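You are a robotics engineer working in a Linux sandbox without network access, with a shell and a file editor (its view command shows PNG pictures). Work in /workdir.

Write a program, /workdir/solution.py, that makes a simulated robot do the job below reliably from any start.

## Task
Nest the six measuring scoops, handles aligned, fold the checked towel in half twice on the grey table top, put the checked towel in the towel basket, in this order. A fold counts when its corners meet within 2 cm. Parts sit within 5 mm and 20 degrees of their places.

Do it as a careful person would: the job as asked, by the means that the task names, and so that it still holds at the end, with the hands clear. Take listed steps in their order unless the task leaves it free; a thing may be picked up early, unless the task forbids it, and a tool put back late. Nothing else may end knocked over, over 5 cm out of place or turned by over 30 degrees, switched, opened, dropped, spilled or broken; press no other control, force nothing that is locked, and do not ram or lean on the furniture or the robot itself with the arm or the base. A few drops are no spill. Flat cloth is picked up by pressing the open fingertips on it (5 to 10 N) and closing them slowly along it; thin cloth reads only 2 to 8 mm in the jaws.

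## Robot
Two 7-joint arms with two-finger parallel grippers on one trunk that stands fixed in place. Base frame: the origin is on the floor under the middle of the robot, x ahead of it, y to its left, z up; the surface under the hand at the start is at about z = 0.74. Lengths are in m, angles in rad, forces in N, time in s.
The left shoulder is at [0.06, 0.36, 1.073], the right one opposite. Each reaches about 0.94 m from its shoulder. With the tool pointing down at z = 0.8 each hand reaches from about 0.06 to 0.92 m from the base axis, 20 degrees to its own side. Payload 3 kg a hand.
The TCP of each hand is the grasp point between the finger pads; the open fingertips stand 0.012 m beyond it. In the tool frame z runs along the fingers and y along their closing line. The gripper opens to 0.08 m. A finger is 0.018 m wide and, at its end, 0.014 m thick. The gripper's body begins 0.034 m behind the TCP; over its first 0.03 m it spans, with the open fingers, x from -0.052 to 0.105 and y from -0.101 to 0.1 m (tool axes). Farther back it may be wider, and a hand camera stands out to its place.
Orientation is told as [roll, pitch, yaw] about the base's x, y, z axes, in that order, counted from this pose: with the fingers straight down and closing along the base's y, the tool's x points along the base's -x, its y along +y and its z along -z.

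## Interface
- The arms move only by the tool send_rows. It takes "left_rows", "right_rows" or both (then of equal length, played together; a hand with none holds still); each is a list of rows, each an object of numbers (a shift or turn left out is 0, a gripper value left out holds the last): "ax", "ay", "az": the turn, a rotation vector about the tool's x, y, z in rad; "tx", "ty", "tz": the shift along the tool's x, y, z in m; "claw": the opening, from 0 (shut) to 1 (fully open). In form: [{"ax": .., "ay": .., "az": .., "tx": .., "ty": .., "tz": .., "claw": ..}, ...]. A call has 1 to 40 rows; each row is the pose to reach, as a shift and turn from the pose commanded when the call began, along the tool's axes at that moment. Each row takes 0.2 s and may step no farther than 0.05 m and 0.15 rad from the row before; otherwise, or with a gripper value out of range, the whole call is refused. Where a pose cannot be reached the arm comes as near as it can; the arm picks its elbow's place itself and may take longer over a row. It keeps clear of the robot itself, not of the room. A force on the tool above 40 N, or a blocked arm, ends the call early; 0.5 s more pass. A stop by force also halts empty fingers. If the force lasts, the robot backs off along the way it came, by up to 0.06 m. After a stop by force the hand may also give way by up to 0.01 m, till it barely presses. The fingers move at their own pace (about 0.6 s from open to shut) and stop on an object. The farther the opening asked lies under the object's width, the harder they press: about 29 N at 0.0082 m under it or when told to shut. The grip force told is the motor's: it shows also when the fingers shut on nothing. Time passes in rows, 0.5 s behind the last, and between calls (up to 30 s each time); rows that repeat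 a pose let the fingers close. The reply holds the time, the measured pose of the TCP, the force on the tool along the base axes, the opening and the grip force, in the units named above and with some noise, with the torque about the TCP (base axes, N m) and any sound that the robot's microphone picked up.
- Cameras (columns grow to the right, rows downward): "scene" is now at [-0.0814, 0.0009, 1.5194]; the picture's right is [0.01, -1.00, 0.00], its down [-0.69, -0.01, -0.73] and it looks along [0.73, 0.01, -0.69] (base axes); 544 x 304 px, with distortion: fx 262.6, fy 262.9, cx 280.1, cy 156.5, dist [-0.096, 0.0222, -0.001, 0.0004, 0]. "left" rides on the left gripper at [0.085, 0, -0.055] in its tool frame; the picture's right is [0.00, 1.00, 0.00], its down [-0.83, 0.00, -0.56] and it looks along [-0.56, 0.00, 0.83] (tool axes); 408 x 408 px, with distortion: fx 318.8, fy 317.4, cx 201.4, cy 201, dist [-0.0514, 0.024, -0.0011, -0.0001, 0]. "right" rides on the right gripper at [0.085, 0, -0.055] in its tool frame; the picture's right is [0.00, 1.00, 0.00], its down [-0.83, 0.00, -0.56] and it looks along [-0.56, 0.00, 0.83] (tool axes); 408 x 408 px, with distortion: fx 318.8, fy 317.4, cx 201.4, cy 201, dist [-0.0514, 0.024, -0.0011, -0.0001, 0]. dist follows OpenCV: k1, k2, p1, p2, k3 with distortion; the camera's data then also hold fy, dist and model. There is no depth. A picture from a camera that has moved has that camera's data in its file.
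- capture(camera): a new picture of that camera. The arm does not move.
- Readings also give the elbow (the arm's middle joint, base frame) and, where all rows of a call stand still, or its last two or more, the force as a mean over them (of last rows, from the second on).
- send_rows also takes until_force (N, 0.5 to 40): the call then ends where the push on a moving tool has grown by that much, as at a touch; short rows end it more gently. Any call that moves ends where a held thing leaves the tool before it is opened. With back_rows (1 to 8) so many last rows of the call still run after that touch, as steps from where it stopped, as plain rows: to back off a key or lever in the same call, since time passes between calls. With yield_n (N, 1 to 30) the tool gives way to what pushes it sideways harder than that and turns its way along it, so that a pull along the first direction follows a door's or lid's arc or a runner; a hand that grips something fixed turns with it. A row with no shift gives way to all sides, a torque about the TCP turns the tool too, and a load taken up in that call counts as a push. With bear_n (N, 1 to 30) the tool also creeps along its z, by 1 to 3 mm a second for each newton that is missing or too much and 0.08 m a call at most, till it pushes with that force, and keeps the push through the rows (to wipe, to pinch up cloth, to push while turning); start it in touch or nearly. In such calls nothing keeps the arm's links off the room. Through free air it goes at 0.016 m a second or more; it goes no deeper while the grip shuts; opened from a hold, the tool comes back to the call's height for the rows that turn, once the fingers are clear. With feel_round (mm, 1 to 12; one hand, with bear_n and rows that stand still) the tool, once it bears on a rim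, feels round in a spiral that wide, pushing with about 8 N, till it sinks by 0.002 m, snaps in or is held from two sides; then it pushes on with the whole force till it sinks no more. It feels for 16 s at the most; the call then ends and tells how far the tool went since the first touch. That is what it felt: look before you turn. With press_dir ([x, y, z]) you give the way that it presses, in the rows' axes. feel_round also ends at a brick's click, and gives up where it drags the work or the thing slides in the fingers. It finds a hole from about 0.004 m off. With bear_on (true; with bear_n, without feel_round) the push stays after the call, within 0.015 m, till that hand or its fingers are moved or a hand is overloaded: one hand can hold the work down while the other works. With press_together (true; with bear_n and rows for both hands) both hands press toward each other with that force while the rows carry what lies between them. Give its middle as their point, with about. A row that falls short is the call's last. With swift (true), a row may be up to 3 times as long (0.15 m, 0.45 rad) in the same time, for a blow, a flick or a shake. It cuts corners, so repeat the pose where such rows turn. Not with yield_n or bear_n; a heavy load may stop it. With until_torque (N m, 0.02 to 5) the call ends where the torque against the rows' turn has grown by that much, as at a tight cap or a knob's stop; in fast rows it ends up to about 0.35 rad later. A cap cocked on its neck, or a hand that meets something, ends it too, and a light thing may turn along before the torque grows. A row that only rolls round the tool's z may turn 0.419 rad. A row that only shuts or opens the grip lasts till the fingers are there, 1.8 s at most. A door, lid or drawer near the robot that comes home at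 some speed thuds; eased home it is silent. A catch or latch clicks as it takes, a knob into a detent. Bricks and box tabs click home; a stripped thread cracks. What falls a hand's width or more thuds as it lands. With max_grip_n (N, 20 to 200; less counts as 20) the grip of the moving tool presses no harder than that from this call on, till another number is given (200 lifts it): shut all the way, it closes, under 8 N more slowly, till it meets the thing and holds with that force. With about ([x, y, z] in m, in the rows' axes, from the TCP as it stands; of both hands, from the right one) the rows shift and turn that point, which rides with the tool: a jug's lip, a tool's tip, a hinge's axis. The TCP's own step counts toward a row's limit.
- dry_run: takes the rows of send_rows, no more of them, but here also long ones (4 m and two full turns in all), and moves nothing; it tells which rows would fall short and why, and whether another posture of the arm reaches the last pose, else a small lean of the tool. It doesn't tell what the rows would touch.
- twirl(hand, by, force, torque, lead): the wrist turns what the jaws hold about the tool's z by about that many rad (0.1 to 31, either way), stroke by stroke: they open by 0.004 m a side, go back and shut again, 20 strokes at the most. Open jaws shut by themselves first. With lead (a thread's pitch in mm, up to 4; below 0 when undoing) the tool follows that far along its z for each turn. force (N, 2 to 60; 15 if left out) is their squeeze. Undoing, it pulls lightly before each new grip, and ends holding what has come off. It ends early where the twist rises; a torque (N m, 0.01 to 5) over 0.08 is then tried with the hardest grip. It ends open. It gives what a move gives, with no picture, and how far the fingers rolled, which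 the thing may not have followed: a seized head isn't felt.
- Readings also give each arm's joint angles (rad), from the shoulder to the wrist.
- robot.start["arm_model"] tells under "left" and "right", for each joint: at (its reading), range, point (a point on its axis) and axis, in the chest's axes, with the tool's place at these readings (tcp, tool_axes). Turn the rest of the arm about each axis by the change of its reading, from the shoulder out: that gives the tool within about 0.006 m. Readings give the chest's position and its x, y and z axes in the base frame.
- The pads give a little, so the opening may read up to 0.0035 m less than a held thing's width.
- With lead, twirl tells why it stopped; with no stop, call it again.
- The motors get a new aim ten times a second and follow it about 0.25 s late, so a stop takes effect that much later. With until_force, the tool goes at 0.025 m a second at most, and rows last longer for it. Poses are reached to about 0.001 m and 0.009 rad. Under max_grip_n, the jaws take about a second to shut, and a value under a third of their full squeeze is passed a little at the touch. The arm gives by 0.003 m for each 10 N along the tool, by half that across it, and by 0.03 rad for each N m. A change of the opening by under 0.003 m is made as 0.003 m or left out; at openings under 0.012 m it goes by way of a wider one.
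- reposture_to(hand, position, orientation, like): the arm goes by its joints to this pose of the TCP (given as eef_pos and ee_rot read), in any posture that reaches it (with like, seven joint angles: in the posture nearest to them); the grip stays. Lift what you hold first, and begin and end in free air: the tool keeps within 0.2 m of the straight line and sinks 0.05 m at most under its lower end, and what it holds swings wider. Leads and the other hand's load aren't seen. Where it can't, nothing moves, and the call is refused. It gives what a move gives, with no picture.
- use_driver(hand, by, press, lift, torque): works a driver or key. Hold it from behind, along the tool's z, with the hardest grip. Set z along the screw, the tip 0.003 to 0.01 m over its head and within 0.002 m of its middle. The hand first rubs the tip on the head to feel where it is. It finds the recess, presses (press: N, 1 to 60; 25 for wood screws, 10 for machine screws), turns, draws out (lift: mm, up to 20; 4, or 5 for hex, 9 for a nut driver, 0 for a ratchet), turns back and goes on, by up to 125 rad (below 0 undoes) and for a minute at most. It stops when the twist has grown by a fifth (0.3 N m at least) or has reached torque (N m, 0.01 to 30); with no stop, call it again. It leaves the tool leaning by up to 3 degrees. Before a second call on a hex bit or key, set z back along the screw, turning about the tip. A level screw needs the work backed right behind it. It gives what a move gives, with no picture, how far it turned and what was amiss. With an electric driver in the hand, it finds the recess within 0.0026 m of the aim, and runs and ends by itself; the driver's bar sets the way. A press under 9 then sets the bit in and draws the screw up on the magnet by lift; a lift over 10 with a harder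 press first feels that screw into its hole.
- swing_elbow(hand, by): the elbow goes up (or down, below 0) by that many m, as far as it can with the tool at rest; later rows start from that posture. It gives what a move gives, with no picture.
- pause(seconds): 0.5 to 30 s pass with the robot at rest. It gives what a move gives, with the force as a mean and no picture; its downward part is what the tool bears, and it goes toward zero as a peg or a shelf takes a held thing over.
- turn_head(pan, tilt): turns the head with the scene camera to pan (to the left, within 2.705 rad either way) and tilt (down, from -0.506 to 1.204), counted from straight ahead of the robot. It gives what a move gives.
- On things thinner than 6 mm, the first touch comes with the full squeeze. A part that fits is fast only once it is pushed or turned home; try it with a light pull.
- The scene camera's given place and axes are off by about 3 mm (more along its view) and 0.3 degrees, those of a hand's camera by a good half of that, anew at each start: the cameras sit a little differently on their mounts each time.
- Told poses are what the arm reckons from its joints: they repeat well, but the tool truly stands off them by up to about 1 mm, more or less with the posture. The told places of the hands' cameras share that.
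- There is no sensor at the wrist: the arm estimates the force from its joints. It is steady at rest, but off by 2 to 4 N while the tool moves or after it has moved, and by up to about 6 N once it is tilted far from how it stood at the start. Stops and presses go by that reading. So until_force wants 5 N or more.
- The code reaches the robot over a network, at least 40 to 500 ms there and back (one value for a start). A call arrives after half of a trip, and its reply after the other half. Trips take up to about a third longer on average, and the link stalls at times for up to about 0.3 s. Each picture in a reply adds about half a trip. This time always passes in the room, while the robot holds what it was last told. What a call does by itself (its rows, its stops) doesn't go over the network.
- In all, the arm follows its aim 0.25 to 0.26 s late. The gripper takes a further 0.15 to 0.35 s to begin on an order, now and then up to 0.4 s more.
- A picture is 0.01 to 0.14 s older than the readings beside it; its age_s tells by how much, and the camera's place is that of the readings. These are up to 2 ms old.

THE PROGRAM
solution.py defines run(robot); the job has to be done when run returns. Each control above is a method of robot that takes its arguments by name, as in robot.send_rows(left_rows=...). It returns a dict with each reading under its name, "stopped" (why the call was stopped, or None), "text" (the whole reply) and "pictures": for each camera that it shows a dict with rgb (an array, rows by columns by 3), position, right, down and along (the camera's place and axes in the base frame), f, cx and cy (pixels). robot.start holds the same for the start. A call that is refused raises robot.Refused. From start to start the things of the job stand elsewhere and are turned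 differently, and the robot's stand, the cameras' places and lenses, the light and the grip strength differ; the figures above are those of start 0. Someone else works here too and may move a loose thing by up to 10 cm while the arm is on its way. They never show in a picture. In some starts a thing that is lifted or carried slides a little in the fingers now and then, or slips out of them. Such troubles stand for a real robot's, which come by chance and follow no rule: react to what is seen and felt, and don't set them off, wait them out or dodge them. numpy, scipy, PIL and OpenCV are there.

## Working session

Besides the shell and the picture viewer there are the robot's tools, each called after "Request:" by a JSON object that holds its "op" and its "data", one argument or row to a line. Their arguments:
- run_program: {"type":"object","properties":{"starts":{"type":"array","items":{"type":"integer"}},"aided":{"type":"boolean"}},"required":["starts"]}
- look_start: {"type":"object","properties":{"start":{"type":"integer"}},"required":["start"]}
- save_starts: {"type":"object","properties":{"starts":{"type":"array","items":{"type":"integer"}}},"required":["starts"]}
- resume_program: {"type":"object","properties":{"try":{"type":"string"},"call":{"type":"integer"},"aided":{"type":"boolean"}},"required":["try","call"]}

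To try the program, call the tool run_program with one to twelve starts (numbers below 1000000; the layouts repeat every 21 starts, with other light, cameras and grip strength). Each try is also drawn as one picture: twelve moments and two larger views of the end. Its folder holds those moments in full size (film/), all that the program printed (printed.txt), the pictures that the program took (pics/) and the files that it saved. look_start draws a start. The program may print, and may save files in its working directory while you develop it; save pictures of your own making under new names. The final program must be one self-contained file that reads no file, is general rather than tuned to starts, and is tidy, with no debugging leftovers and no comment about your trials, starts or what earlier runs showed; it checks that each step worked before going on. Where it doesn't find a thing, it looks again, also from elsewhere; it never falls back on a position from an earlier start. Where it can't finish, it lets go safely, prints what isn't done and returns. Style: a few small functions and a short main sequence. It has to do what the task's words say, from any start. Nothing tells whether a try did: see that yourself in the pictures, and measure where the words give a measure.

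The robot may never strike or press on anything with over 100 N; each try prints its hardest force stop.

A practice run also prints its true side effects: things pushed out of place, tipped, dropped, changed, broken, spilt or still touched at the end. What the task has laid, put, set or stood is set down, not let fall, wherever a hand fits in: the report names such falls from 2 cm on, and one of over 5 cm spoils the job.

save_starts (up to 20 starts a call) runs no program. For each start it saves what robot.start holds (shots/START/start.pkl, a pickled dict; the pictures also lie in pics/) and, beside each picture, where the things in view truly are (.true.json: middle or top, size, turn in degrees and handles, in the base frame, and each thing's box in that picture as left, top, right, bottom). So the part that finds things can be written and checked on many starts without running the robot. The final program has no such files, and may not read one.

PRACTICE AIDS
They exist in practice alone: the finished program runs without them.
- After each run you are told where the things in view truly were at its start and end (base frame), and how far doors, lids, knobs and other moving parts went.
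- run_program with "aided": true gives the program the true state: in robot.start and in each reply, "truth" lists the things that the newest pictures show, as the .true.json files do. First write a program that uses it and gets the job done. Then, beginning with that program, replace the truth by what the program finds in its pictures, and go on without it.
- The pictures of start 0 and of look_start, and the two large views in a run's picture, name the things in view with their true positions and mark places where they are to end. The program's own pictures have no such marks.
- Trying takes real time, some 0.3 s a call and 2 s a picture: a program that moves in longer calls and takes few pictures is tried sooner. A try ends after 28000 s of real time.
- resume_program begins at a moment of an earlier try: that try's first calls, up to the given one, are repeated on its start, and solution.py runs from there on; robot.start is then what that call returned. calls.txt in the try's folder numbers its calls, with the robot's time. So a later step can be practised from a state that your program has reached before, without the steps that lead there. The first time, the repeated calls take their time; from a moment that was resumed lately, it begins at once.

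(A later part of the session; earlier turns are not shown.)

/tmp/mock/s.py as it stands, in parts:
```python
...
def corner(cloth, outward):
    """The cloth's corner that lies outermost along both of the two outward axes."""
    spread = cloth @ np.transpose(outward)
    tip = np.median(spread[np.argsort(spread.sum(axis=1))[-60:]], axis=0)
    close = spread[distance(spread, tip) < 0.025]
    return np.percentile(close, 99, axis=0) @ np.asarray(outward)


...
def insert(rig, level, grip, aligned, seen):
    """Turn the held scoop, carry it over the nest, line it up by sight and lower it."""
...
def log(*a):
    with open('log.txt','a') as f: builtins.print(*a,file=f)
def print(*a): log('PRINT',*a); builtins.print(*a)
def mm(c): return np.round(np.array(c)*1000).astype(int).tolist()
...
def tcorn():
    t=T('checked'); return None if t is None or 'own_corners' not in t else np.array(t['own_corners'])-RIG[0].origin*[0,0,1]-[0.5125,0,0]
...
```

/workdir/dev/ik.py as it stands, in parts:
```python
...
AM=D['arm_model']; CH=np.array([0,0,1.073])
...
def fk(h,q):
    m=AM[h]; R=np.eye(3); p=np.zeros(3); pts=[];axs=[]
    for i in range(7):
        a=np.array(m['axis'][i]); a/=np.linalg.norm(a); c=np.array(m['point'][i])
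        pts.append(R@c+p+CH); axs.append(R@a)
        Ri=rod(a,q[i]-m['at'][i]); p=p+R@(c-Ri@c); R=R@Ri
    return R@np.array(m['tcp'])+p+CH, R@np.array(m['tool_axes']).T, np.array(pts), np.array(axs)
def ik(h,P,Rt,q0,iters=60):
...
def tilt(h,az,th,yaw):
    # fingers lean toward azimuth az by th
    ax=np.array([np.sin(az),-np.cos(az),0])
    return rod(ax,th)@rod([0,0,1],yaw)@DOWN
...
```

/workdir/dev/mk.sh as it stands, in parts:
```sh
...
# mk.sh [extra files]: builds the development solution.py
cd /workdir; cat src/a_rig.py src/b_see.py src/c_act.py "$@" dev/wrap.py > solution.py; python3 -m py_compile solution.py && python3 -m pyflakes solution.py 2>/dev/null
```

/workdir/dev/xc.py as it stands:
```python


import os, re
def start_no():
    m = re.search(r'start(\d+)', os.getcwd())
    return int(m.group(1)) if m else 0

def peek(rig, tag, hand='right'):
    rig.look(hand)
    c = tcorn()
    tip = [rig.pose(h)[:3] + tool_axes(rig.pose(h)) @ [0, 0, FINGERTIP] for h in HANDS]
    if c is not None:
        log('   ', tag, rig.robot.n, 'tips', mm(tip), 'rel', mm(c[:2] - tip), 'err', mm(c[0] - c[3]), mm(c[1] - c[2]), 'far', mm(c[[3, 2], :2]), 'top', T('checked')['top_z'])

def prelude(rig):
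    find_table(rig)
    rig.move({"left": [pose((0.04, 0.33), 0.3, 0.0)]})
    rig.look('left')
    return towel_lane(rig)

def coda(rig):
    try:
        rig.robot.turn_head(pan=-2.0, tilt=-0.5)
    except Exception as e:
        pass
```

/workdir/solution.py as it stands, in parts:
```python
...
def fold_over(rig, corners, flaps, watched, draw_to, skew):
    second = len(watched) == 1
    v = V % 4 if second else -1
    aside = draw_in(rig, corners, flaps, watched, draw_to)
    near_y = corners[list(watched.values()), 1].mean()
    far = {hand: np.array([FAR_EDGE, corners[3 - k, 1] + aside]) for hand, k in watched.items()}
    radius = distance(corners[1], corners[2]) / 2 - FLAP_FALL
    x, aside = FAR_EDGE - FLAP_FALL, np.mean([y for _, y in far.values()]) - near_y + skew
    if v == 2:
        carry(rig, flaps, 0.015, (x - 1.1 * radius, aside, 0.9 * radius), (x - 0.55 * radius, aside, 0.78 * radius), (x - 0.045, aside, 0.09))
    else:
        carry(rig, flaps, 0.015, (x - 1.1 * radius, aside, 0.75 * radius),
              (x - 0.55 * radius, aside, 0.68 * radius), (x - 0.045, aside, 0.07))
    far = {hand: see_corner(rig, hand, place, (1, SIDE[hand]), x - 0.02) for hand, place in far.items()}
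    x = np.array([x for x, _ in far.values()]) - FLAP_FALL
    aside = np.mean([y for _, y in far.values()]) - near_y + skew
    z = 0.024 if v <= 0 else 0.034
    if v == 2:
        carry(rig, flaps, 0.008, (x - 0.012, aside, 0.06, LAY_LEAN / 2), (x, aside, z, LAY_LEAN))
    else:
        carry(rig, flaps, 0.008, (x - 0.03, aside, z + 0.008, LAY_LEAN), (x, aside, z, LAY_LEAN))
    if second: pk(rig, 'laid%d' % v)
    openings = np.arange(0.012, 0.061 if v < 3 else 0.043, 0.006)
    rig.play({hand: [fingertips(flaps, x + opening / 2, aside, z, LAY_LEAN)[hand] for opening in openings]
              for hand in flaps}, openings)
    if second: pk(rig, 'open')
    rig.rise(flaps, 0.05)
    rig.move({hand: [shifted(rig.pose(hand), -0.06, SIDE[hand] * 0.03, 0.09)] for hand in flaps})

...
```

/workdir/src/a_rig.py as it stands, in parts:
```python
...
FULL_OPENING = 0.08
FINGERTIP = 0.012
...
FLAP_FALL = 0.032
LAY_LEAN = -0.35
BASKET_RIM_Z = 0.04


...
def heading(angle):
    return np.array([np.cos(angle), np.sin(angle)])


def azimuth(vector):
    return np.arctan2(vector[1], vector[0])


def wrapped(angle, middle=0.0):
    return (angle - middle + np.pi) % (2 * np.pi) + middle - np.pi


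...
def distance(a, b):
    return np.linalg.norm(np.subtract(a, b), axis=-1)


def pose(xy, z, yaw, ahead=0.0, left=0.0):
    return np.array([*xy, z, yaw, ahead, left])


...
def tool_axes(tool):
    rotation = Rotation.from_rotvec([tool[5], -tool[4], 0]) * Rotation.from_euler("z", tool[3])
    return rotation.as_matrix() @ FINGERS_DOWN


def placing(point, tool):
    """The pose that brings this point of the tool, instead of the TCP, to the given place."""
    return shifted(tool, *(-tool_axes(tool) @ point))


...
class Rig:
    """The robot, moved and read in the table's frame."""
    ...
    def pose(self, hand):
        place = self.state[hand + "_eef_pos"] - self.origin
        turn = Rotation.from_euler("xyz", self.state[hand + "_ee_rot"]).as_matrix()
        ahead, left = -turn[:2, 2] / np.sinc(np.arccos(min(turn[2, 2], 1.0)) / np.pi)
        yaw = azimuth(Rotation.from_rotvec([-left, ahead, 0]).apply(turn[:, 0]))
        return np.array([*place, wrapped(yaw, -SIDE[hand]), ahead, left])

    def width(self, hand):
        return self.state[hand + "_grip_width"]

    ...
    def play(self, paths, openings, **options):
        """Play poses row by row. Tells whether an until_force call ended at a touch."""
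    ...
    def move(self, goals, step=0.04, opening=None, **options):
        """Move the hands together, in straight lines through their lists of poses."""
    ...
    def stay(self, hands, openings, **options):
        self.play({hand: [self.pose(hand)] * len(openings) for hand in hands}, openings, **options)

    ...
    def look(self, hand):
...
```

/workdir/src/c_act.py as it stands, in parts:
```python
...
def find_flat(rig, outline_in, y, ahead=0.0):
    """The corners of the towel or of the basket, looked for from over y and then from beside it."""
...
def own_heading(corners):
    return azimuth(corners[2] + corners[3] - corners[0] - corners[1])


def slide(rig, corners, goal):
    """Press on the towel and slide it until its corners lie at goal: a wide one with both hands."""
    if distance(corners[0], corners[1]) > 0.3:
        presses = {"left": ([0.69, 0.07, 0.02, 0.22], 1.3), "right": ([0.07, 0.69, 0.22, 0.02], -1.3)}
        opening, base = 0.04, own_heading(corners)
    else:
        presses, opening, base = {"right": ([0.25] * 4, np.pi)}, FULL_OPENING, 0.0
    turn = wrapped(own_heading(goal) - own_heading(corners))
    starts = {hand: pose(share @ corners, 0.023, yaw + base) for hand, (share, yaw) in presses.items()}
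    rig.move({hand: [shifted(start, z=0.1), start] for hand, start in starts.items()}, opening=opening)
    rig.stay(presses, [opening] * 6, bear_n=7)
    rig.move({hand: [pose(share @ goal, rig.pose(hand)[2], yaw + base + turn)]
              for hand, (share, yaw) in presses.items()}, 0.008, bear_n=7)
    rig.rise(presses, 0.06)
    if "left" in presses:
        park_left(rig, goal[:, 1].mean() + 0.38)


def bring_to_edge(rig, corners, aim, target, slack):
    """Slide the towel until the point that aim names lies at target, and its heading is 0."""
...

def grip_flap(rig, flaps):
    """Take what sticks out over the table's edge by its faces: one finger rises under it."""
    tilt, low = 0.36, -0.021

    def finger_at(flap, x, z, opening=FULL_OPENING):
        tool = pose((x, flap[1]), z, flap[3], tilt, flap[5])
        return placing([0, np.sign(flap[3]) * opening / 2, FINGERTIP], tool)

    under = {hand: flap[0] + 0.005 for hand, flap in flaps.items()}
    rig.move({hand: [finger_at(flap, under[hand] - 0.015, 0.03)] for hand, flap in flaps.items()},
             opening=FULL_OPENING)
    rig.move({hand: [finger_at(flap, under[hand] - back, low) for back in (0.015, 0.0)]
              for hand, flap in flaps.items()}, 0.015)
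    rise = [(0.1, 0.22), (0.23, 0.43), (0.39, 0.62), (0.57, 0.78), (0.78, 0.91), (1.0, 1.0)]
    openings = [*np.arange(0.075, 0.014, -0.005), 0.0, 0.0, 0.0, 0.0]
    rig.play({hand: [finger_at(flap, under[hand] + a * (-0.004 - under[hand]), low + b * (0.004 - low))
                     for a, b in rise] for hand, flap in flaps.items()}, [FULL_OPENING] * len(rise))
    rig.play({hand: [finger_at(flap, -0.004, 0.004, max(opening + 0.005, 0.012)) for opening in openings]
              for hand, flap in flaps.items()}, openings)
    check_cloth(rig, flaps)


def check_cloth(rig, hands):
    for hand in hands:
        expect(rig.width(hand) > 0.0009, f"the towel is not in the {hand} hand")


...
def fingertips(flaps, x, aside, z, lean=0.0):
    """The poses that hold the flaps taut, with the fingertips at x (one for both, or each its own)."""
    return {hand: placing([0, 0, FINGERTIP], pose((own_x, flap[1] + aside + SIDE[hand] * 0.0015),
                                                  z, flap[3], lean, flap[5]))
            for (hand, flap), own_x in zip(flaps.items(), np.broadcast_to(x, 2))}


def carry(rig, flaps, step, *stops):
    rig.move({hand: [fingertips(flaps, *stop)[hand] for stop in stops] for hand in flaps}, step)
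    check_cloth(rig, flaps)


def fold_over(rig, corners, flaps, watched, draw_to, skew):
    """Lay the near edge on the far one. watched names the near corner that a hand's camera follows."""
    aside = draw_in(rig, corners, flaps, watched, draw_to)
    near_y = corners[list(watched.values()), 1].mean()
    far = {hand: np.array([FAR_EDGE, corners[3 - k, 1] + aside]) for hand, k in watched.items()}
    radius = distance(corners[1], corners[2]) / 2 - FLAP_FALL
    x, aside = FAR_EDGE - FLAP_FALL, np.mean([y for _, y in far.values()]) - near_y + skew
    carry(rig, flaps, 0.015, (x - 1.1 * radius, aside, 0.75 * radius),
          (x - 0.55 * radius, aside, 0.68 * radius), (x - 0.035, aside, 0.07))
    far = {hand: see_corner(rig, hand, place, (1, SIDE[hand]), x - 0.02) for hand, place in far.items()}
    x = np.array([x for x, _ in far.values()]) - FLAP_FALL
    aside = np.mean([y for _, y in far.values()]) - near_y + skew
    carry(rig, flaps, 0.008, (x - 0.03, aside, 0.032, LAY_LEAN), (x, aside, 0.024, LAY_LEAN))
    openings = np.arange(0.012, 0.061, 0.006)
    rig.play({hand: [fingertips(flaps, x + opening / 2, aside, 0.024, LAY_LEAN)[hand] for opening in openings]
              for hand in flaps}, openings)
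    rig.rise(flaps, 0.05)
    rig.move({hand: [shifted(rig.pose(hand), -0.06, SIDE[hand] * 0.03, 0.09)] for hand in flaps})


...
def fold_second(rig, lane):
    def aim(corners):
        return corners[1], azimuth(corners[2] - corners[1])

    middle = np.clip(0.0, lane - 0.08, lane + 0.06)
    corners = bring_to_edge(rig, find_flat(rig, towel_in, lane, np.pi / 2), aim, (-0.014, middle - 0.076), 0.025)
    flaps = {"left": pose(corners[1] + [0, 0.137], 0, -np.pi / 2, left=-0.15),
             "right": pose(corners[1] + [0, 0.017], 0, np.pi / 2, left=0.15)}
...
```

```bash
cd /workdir; cat > /tmp/t.py <<'EOF'
import sys; sys.path.insert(0,'/workdir/dev')
from ik import *
np.set_printoptions(precision=2,suppress=True,linewidth=160)
h='right'
for y in (-0.17,-0.03,0.1):
  for az,yo in ((-0.4,1.57),(-0.785,1.57),(-1.1,1.57)):
      q=np.array(AM[h]['at']); P=np.array([0.51,y,0.745])
      for f in np.linspace(0,1,8): q,e,el=ik(h,P+[0,0,(1-f)*.2],tilt(h,az,0,f*(az+yo)),q)
      print('y',y,'az',az,yo)
      for th in np.arange(0,1.6,0.1):
          q,e,el=ik(h,P,tilt(h,az,th,az+yo),q)
          if round(th*10) in (7,10,13) or e>1e-3: print('   %.1f'%th,'err %.4f'%e,el,q,fk(h,q)[2][5])
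          if e>1e-3: break
EOF
python3 /tmp/t.py
```

```text
y -0.17 az -0.4 1.57
   0.7 err 0.0001 [ 0.12 -0.06  1.19] [ 1.58  1.04 -0.93  2.52 -0.25 -0.3   0.09] [ 0.36 -0.2   0.91]
   1.0 err 0.0000 [ 0.03 -0.03  1.08] [ 1.87  1.39 -0.97  2.52  0.   -0.27  0.26] [ 0.33 -0.19  0.88]
   1.3 err 0.0003 [-0.05 -0.07  0.98] [ 2.14  1.73 -0.93  2.48  0.15 -0.07  0.44] [ 0.3  -0.17  0.84]
y -0.17 az -0.785 1.57
   0.7 err 0.0000 [ 0.15 -0.09  1.24] [ 1.48  0.86 -0.88  2.4  -0.57  0.14  0.59] [ 0.39 -0.15  0.93]
   1.0 err 0.0000 [ 0.08 -0.05  1.17] [ 1.72  1.1  -0.96  2.36 -0.54  0.28  0.77] [ 0.37 -0.12  0.91]
   1.3 err 0.0000 [ 0.04 -0.04  1.11] [ 1.85  1.31 -0.95  2.28 -0.52  0.49  0.9 ] [ 0.34 -0.08  0.87]
y -0.17 az -1.1 1.57
   0.7 err 0.0000 [ 0.19 -0.13  1.27] [ 1.24  0.72 -0.65  2.28 -0.6   0.49  0.78] [ 0.42 -0.12  0.94]
   1.0 err 0.0000 [ 0.16 -0.09  1.23] [ 1.4   0.88 -0.7   2.18 -0.64  0.72  0.92] [ 0.4  -0.07  0.92]
   1.3 err 0.0000 [ 0.14 -0.06  1.17] [ 1.49  1.06 -0.71  2.06 -0.65  0.96  0.99] [ 0.39 -0.03  0.87]
y -0.03 az -0.4 1.57
   0.7 err 0.0000 [ 0.17 -0.11  1.25] [ 1.37  0.79 -0.67  2.15 -1.09  0.24  0.8 ] [ 0.41 -0.05  0.94]
   1.0 err 0.0000 [ 0.11 -0.07  1.21] [ 1.61  0.96 -0.81  2.13 -1.2   0.39  1.09] [ 0.37 -0.02  0.92]
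   1.3 err 0.0000 [ 0.07 -0.05  1.16] [ 1.75  1.12 -0.82  2.08 -1.18  0.63  1.22] [0.33 0.01 0.88]
y -0.03 az -0.785 1.57
   0.7 err 0.0000 [ 0.2  -0.13  1.26] [ 1.14  0.73 -0.38  2.05 -0.84  0.62  0.81] [ 0.41 -0.01  0.94]
   1.0 err 0.0000 [ 0.17 -0.09  1.23] [ 1.31  0.85 -0.46  1.97 -0.93  0.84  0.97] [0.38 0.03 0.92]
   1.3 err 0.0000 [ 0.14 -0.06  1.18] [ 1.42  1.01 -0.5   1.86 -0.95  1.09  1.05] [0.35 0.07 0.87]
y -0.03 az -1.1 1.57
   0.7 err 0.0000 [ 0.22 -0.13  1.25] [ 1.03  0.76 -0.26  1.92 -0.65  0.86  0.88] [0.42 0.02 0.95]
   1.0 err 0.0000 [ 0.2  -0.1   1.21] [ 1.17  0.89 -0.32  1.78 -0.71  1.12  0.96] [0.4  0.07 0.92]
   1.3 err 0.0000 [ 0.18 -0.07  1.16] [ 1.26  1.07 -0.36  1.62 -0.75  1.38  0.99] [0.39 0.11 0.87]
y 0.1 az -0.4 1.57
   0.7 err 0.0000 [ 0.21 -0.11  1.23] [ 1.08  0.83 -0.2   1.8  -1.04  0.63  0.68] [0.4  0.07 0.94]
   1.0 err 0.0000 [ 0.17 -0.08  1.2 ] [ 1.27  0.91 -0.32  1.76 -1.19  0.81  0.91] [0.36 0.1  0.92]
   1.3 err 0.0000 [ 0.14 -0.06  1.17] [ 1.4   1.04 -0.39  1.68 -1.25  1.04  1.04] [0.33 0.13 0.87]
y 0.1 az -0.785 1.57
   0.7 err 0.0000 [ 0.22 -0.11  1.21] [ 1.04  0.89 -0.11  1.63 -0.78  0.93  0.76] [0.4  0.12 0.94]
   1.0 err 0.0000 [ 0.19 -0.08  1.17] [ 1.18  1.01 -0.2   1.51 -0.88  1.16  0.86] [0.37 0.16 0.91]
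   1.3 err 0.0000 [ 0.17 -0.06  1.12] [ 1.29  1.18 -0.28  1.35 -0.93  1.4   0.89] [0.34 0.19 0.87]
y 0.1 az -1.1 1.57
   0.7 err 0.0000 [ 0.23 -0.1   1.18] [ 1.    0.98 -0.07  1.45 -0.61  1.16  0.86] [0.42 0.15 0.95]
   1.0 err 0.0000 [ 0.21 -0.08  1.13] [ 1.12  1.15 -0.15  1.21 -0.68  1.45  0.87] [0.4  0.2  0.91]
   1.3 err 0.0001 [ 0.2  -0.06  1.04] [ 1.2   1.41 -0.24  0.87 -0.74  1.76  0.81] [0.37 0.23 0.86]
   1.5 err 0.0044 [ 0.19 -0.08  0.96] [ 1.28  1.73 -0.61  0.48 -0.51  1.94  0.62] [0.35 0.24 0.81]
```

```bash
cd /workdir; for s in 0 1 2 3 4 5 6 7 8 9 10 11; do awk '/DONE fold_first/{p=1} p' runs/033_start$s/log.txt | grep -B1 -A1 -m1 '  corner' | sed 's/, /,/g; s/  flat.*towel_in//; s/\[[0-9]*,[0-9]*,[0-9]*,[0-9]*\]//; s/expected.*//; s/top.*//' | tr '\n' ' '; echo; done; for s in 0 1 2 3 4 5 6 7 8 9 10 11; do awk '/DONE fold_first/{exit} 1' runs/033_start$s/log.txt | grep  '  corner' | sed -n '1,2p;4p' | sed 's/, /,/g; s/  corner [0-9]* //; s/expected \[[^]]*\]//' | awk 'NR<3{printf "%s ",$2} NR==2{printf "%s ",$3} NR==3{print $3}'; done
```

```text
 [[-11,81],[-11,-76],[422,-78],[410,78]]  true [[421,-82,2],[4,-78,2],[-8,-76,1],[413,-77,1]]    corner 14 right [-10,-78]    widths [0.0025,0.0036] 
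 [[-17,39],[-12,-114],[407,-115],[397,40]]  true [[413,-120,1],[-4,-118,3],[-10,-119,1],[410,-106,1]]    corner 14 right [-11,-117]    widths [0.0027,0.003] 
 [[-13,40],[-14,-117],[416,-118],[401,40]]  true [[418,-118,3],[-1,-120,2],[-13,-111,0],[409,-106,1]]    corner 15 right [-16,-122]    widths [0.0032,0.0027] 
 [[-16,79],[-13,-76],[413,-75],[402,80]]  true [[415,-74,3],[1,-75,2],[-10,-74,1],[409,-66,1]]    corner 15 right [-15,-77]    widths [0.0027,0.0026] 
 [[-17,43],[-13,-115],[412,-114],[403,44]]  true [[416,-112,2],[0,-109,3],[-10,-116,1],[409,-113,1]]    corner 16 right [-12,-117]    widths [0.0055,0.0023] 
 [[-14,81],[-12,-76],[418,-77],[407,80]]  true [[416,-79,4],[0,-78,2],[-10,-76,1],[411,-68,1]]    corner 14 right [-12,-80]    widths [0.0027,0.0027] 
 [[-8,81],[-13,-77],[415,-82],[405,71]]  true [[419,-86,3],[3,-78,3],[-10,-78,1],[411,-84,1]]    corner 14 right [-10,-78]    widths [0.0026,0.0038] 
 [[-14,81],[-13,-76],[415,-80],[405,75]]  true [[415,-82,3],[0,-76,2],[-12,-74,1],[408,-77,1]]    corner 15 right [-15,-76]    widths [0.0029,0.0027] 
 [[-14,77],[-13,-77],[413,-80],[402,74]]  true [[415,-81,2],[3,-79,2],[-12,-76,1],[405,-80,1]]    corner 16 right [-14,-77]    widths [0.003,0.0028] 
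 [[-12,77],[-13,-78],[411,-82],[401,74]]  true [[414,-84,3],[0,-79,2],[-11,-77,1],[409,-75,1]]    corner 15 right [-14,-79]    widths [0.003,0.0029] 
 [[-11,38],[-11,-118],[414,-122],[406,33]]  true [[416,-122,3],[1,-114,3],[-8,-115,1],[411,-118,1]]    corner 16 right [-11,-117]    widths [0.0024,0.003] 
 [[-5,53],[-12,-102],[418,-108],[404,47]]  true [[421,-113,2],[5,-109,2],[-10,-104,1],[412,-111,1]]    corner 14 right [-10,-106]  PRINT not done: the towel is not in the left hand 
[-14,163] [-12,-258] [[-13,164,-4],[-13,-258,0],[304,-269,1],[302,155,2]] [[124,160,89],[123,-259,88],[192,-271,1],[190,152,2]]
[-15,106] [-16,-315] [[-13,110,-4],[-15,-313,-2],[300,-324,1],[302,99,2]] [[125,103,90],[124,-312,93],[196,-326,1],[186,98,2]]
[-18,108] [-18,-309] [[-13,111,-6],[-15,-311,-3],[300,-323,1],[302,101,2]] [[126,102,95],[125,-310,95],[196,-323,1],[190,100,2]]
[-13,160] [-15,-259] [[-13,164,-5],[-16,-259,-3],[300,-271,1],[302,152,2]] [[122,153,90],[123,-261,92],[196,-272,1],[184,151,2]]
[-12,109] [-17,-308] [[-11,113,-1],[-17,-309,-3],[299,-325,1],[304,99,2]] [[122,105,83],[122,-314,90],[198,-329,1],[196,94,2]]
[-14,159] [-16,-259] [[-14,163,-7],[-13,-259,-1],[302,-268,1],[300,156,2]] [[123,156,93],[124,-257,90],[194,-269,1],[186,154,2]]
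[-13,208] [-16,-211] [[-13,213,-6],[-16,-210,-2],[300,-222,1],[302,201,2]] [[120,205,86],[119,-212,91],[194,-225,1],[188,198,2]]
[-16,261] [-16,-156] [[-13,265,-5],[-17,-157,-3],[299,-170,1],[302,253,2]] [[122,257,86],[122,-159,92],[196,-173,1],[190,250,2]]
[-11,260] [-13,-161] [[-12,263,-2],[-16,-160,-2],[300,-173,1],[304,250,2]] [[121,256,86],[121,-161,92],[194,-180,1],[198,243,2]]
[-14,210] [-14,-211] [[-13,212,-5],[-15,-211,-2],[300,-222,1],[302,201,2]] [[122,204,89],[123,-209,91],[196,-221,1],[186,202,2]]
[-13,109] [-12,-314] [[-12,112,-3],[-13,-311,0],[304,-321,1],[302,102,2]] [[122,106,87],[122,-311,88],[194,-323,1],[190,100,2]]
[-17,112] [-17,-309] [[-12,114,-4],[-15,-309,-2],[300,-322,1],[302,102,2]] [[123,106,89],[122,-310,92],[196,-323,1],[188,100,2]]
```

```bash
cd /workdir; python3 - <<'EOF'
import re
p='src/c_act.py'; s=open(p).read()
a=s.index('def grip_flap'); b=s.index('def check_cloth')
s=s[:a]+'''def grip_flap(rig, flaps):
    """Take what sticks out over the table's edge by its faces: one finger rises under it."""
    tilt, low = 0.36, -0.021

    def finger_at(flap, x, z, opening=FULL_OPENING):
        tool = pose((x, flap[1]), z, flap[3], tilt, flap[5])
        return placing([0, np.sign(flap[3]) * opening / 2, FINGERTIP], tool)

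    under = {hand: flap[0] + 0.005 for hand, flap in flaps.items()}
    rig.move({hand: [finger_at(flap, under[hand] - 0.015, 0.03)] for hand, flap in flaps.items()},
             opening=FULL_OPENING)
    rig.move({hand: [finger_at(flap, under[hand] - back, low) for back in (0.015, 0.0)]
              for hand, flap in flaps.items()}, 0.015)
    rise = [(0.1, 0.22), (0.23, 0.43), (0.39, 0.62), (0.57, 0.78), (0.78, 0.91), (1.0, 1.0)]
    openings = [*np.arange(0.075, 0.014, -0.005), 0.0, 0.0, 0.0, 0.0]
    rig.play({hand: [finger_at(flap, under[hand] + a * (-0.004 - under[hand]), low + b * (0.004 - low))
                     for a, b in rise] for hand, flap in flaps.items()}, [FULL_OPENING] * len(rise))
    rig.play({hand: [finger_at(flap, -0.004, 0.004, max(opening + 0.005, 0.012)) for opening in openings]
              for hand, flap in flaps.items()}, openings)
    check_cloth(rig, flaps)


'''+s[b:]
s=s.replace('''        presses, opening, base = {"right": ([0.25] * 4, np.pi)}, FULL_OPENING, 0.0
    turn = wrapped(own_heading(goal) - own_heading(corners))
''','''        presses, opening, base = {"right": ([0.25] * 4, np.pi)}, FULL_OPENING, -max(turn, 0.0)
''').replace('''    if distance(corners[0], corners[1]) > 0.3:
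        presses = {"left"''','''    turn = wrapped(own_heading(goal) - own_heading(corners))
    if distance(corners[0], corners[1]) > 0.3:
        presses = {"left"''')
s=s.replace('''        return corners[1], azimuth(corners[2] - corners[1])

    middle = np.clip(0.0, lane - 0.08, lane + 0.06)
    corners = bring_to_edge(rig, find_flat(rig, towel_in, lane, np.pi / 2), aim, (-0.014, middle - 0.076), 0.025)
''','''        return corners[:2].mean(axis=0), azimuth(corners[2] - corners[1])

    middle = np.clip(0.0, lane - 0.08, lane + 0.06)
    corners = bring_to_edge(rig, find_flat(rig, towel_in, lane, np.pi / 2), aim, (-0.016, middle), 0.025)
''')
s=s.replace("(x - 0.035, aside, 0.07))","(x - 0.045, aside, 0.07))")
s=s.replace('''    carry(rig, flaps, 0.008, (x - 0.03, aside, 0.032, LAY_LEAN), (x, aside, 0.024, LAY_LEAN))
    openings = np.arange(0.012, 0.061, 0.006)
    rig.play({hand: [fingertips(flaps, x + opening / 2, aside, 0.024, LAY_LEAN)[hand] for opening in openings]
''','''    carry(rig, flaps, 0.008, (x - 0.03, aside, LAY_Z + 0.008, LAY_LEAN), (x, aside, LAY_Z, LAY_LEAN))
    openings = np.arange(0.012, 0.05, 0.006)
    rig.play({hand: [fingertips(flaps, x + opening / 2, aside, LAY_Z, LAY_LEAN)[hand] for opening in openings]
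''')
open(p,'w').write(s)
p='src/a_rig.py'; s=open(p).read()
s=s.replace("LAY_LEAN = -0.35\n","LAY_LEAN = -0.35\nLAY_Z = 0.032\n")
open(p,'w').write(s)
EOF
cat > dev/x4.py <<'EOF'

def pk(rig, tag, hand='right'):
    rig.look(hand); c = tcorn()
    tip = rig.pose('right')[:3] + tool_axes(rig.pose('right')) @ [0, 0, FINGERTIP]
    if c is not None:
        log('    PK', tag, rig.robot.n, 'tip', mm(tip), 'c', mm(c), 'spread', mm(distance(c[:, None], c).max()), 'w', rig.width('right'))

def grip_corner(rig, corner, az, tilt):
    along = heading(az)
    tip = corner + along * (-0.004 - 0.009 * abs(along[1]) - corner[0]) / along[0]
    def finger_at(back, z, opening=FULL_OPENING):
        return placing([0, opening / 2, FINGERTIP], pose(tip - back * along, z, np.pi / 2 + az, *(tilt * along)))
    back = distance(tip, corner) + 0.015
    rig.move({'right': [finger_at(back, 0.08), finger_at(back, 0.02)]}, opening=FULL_OPENING)
    pk(rig, 'before')
    rig.move({'right': [finger_at(back, -0.03), finger_at(0.004, -0.03)]}, 0.015)
    pk(rig, 'under')
    rig.move({'right': [finger_at(0.0, 0.002)]}, 0.006)
    pk(rig, 'risen')
    openings = [*np.arange(0.075, 0.014, -0.005), 0.0, 0.0, 0.0, 0.0]
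    rig.play({'right': [finger_at(0.0, 0.002, max(opening + 0.005, 0.012)) for opening in openings]}, openings)
    check_cloth(rig, ['right'])

def lay_in_basket(rig, lane):
    az, tilt, over = [(-0.645, 1.0, 0.028), (-0.4, 0.85, 0.034), (-0.5, 1.05, 0.034)][V % 3]
    def aim(corners):
        return corners[1], wrapped(azimuth(corners[3] - corners[1]) - az)

    corners = bring_to_edge(rig, find_flat(rig, towel_in, lane, np.pi / 2), aim, (-over, lane + 0.06), 0.08)
    basket = find_flat(rig, basket_in, lane - 0.39)
    rig.move({"right": [pose((0.008, corners[1, 1]), 0.2, np.pi / 2 + az)]})
    grip_corner(rig, corners[1], az, tilt)
    pk(rig, 'gripped')
    length = distance(corners[1], corners[3]) - 0.028
    rig.rise(["right"], 0.03)
    rig.move({"right": [pose(corners[1] + 0.06 * heading(az), length + 0.07, np.pi / 2 + az)]}, 0.02)
    pk(rig, 'hanging')
    check_cloth(rig, ["right"])
    angle = own_heading(basket) - 0.645
    end, along = basket.mean(axis=0) - 0.092 * heading(angle), heading(angle)

    def at(back, z, lean=0.2 * along):
        return pose(end + back * along, z, np.pi / 2 + angle, *lean)

    rig.move({"right": [at(length - 0.02, length + 0.07, (0.2, 0))]}, 0.02)
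    rig.stay(["right"], [None] * 4)
    check_cloth(rig, ["right"])
    rig.move({"right": [at(length - 0.02, length, (0.2, 0)), at(0.42 * length + 0.02, 0.62 * length),
                        at(0.02, 0.074), at(0.0, 0.03)]}, 0.015)
    pk(rig, 'down')
    up = (0, 0)
    rig.move({"right": [at(-0.015, 0.03)]}, 0.003, opening=0.044)
    rig.move({"right": [at(-0.015, 0.08)]}, 0.008)
    pk(rig, 'up')
    rig.move({"right": [at(-0.012, 0.07, up)]}, opening=0.0)
    rig.move({"right": [at(-0.012, 0.04, up)]})
    rig.move({"right": [at(-0.012, 0.022, up)]}, 0.004, until_force=6)
    rig.rise(["right"], 0.05)
    find_flat(rig, towel_in, basket[:, 1].mean())

def run(robot):
    global V
    V = start_no()
    rig = Rig(robot)
    try:
        lane = prelude(rig)
        for step in (fold_first, fold_second, lay_in_basket):
            step(rig, lane)
    except Trouble as trouble:
        print("not done:", trouble)
    coda(rig)
EOF
dev/mk.sh dev/xc.py dev/x4.py; python3 dev/mock.py; grep -n 'def slide' -A12 src/c_act.py
```

```text
ok 81 calls 228.70000000000005 s
197:def slide(rig, corners, goal):
198-    """Press on the towel and slide it until its corners lie at goal: a wide one with both hands."""
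199-    turn = wrapped(own_heading(goal) - own_heading(corners))
200-    if distance(corners[0], corners[1]) > 0.3:
201-        presses = {"left": ([0.69, 0.07, 0.02, 0.22], 1.3), "right": ([0.07, 0.69, 0.22, 0.02], -1.3)}
202-        opening, base = 0.04, own_heading(corners)
203-    else:
204-        presses, opening, base = {"right": ([0.25] * 4, np.pi)}, FULL_OPENING, -max(turn, 0.0)
205-    starts = {hand: pose(share @ corners, 0.023, yaw + base) for hand, (share, yaw) in presses.items()}
206-    rig.move({hand: [shifted(start, z=0.1), start] for hand, start in starts.items()}, opening=opening)
207-    rig.stay(presses, [opening] * 6, bear_n=7)
208-    rig.move({hand: [pose(share @ goal, rig.pose(hand)[2], yaw + base + turn)]
209-              for hand, (share, yaw) in presses.items()}, 0.008, bear_n=7)
```

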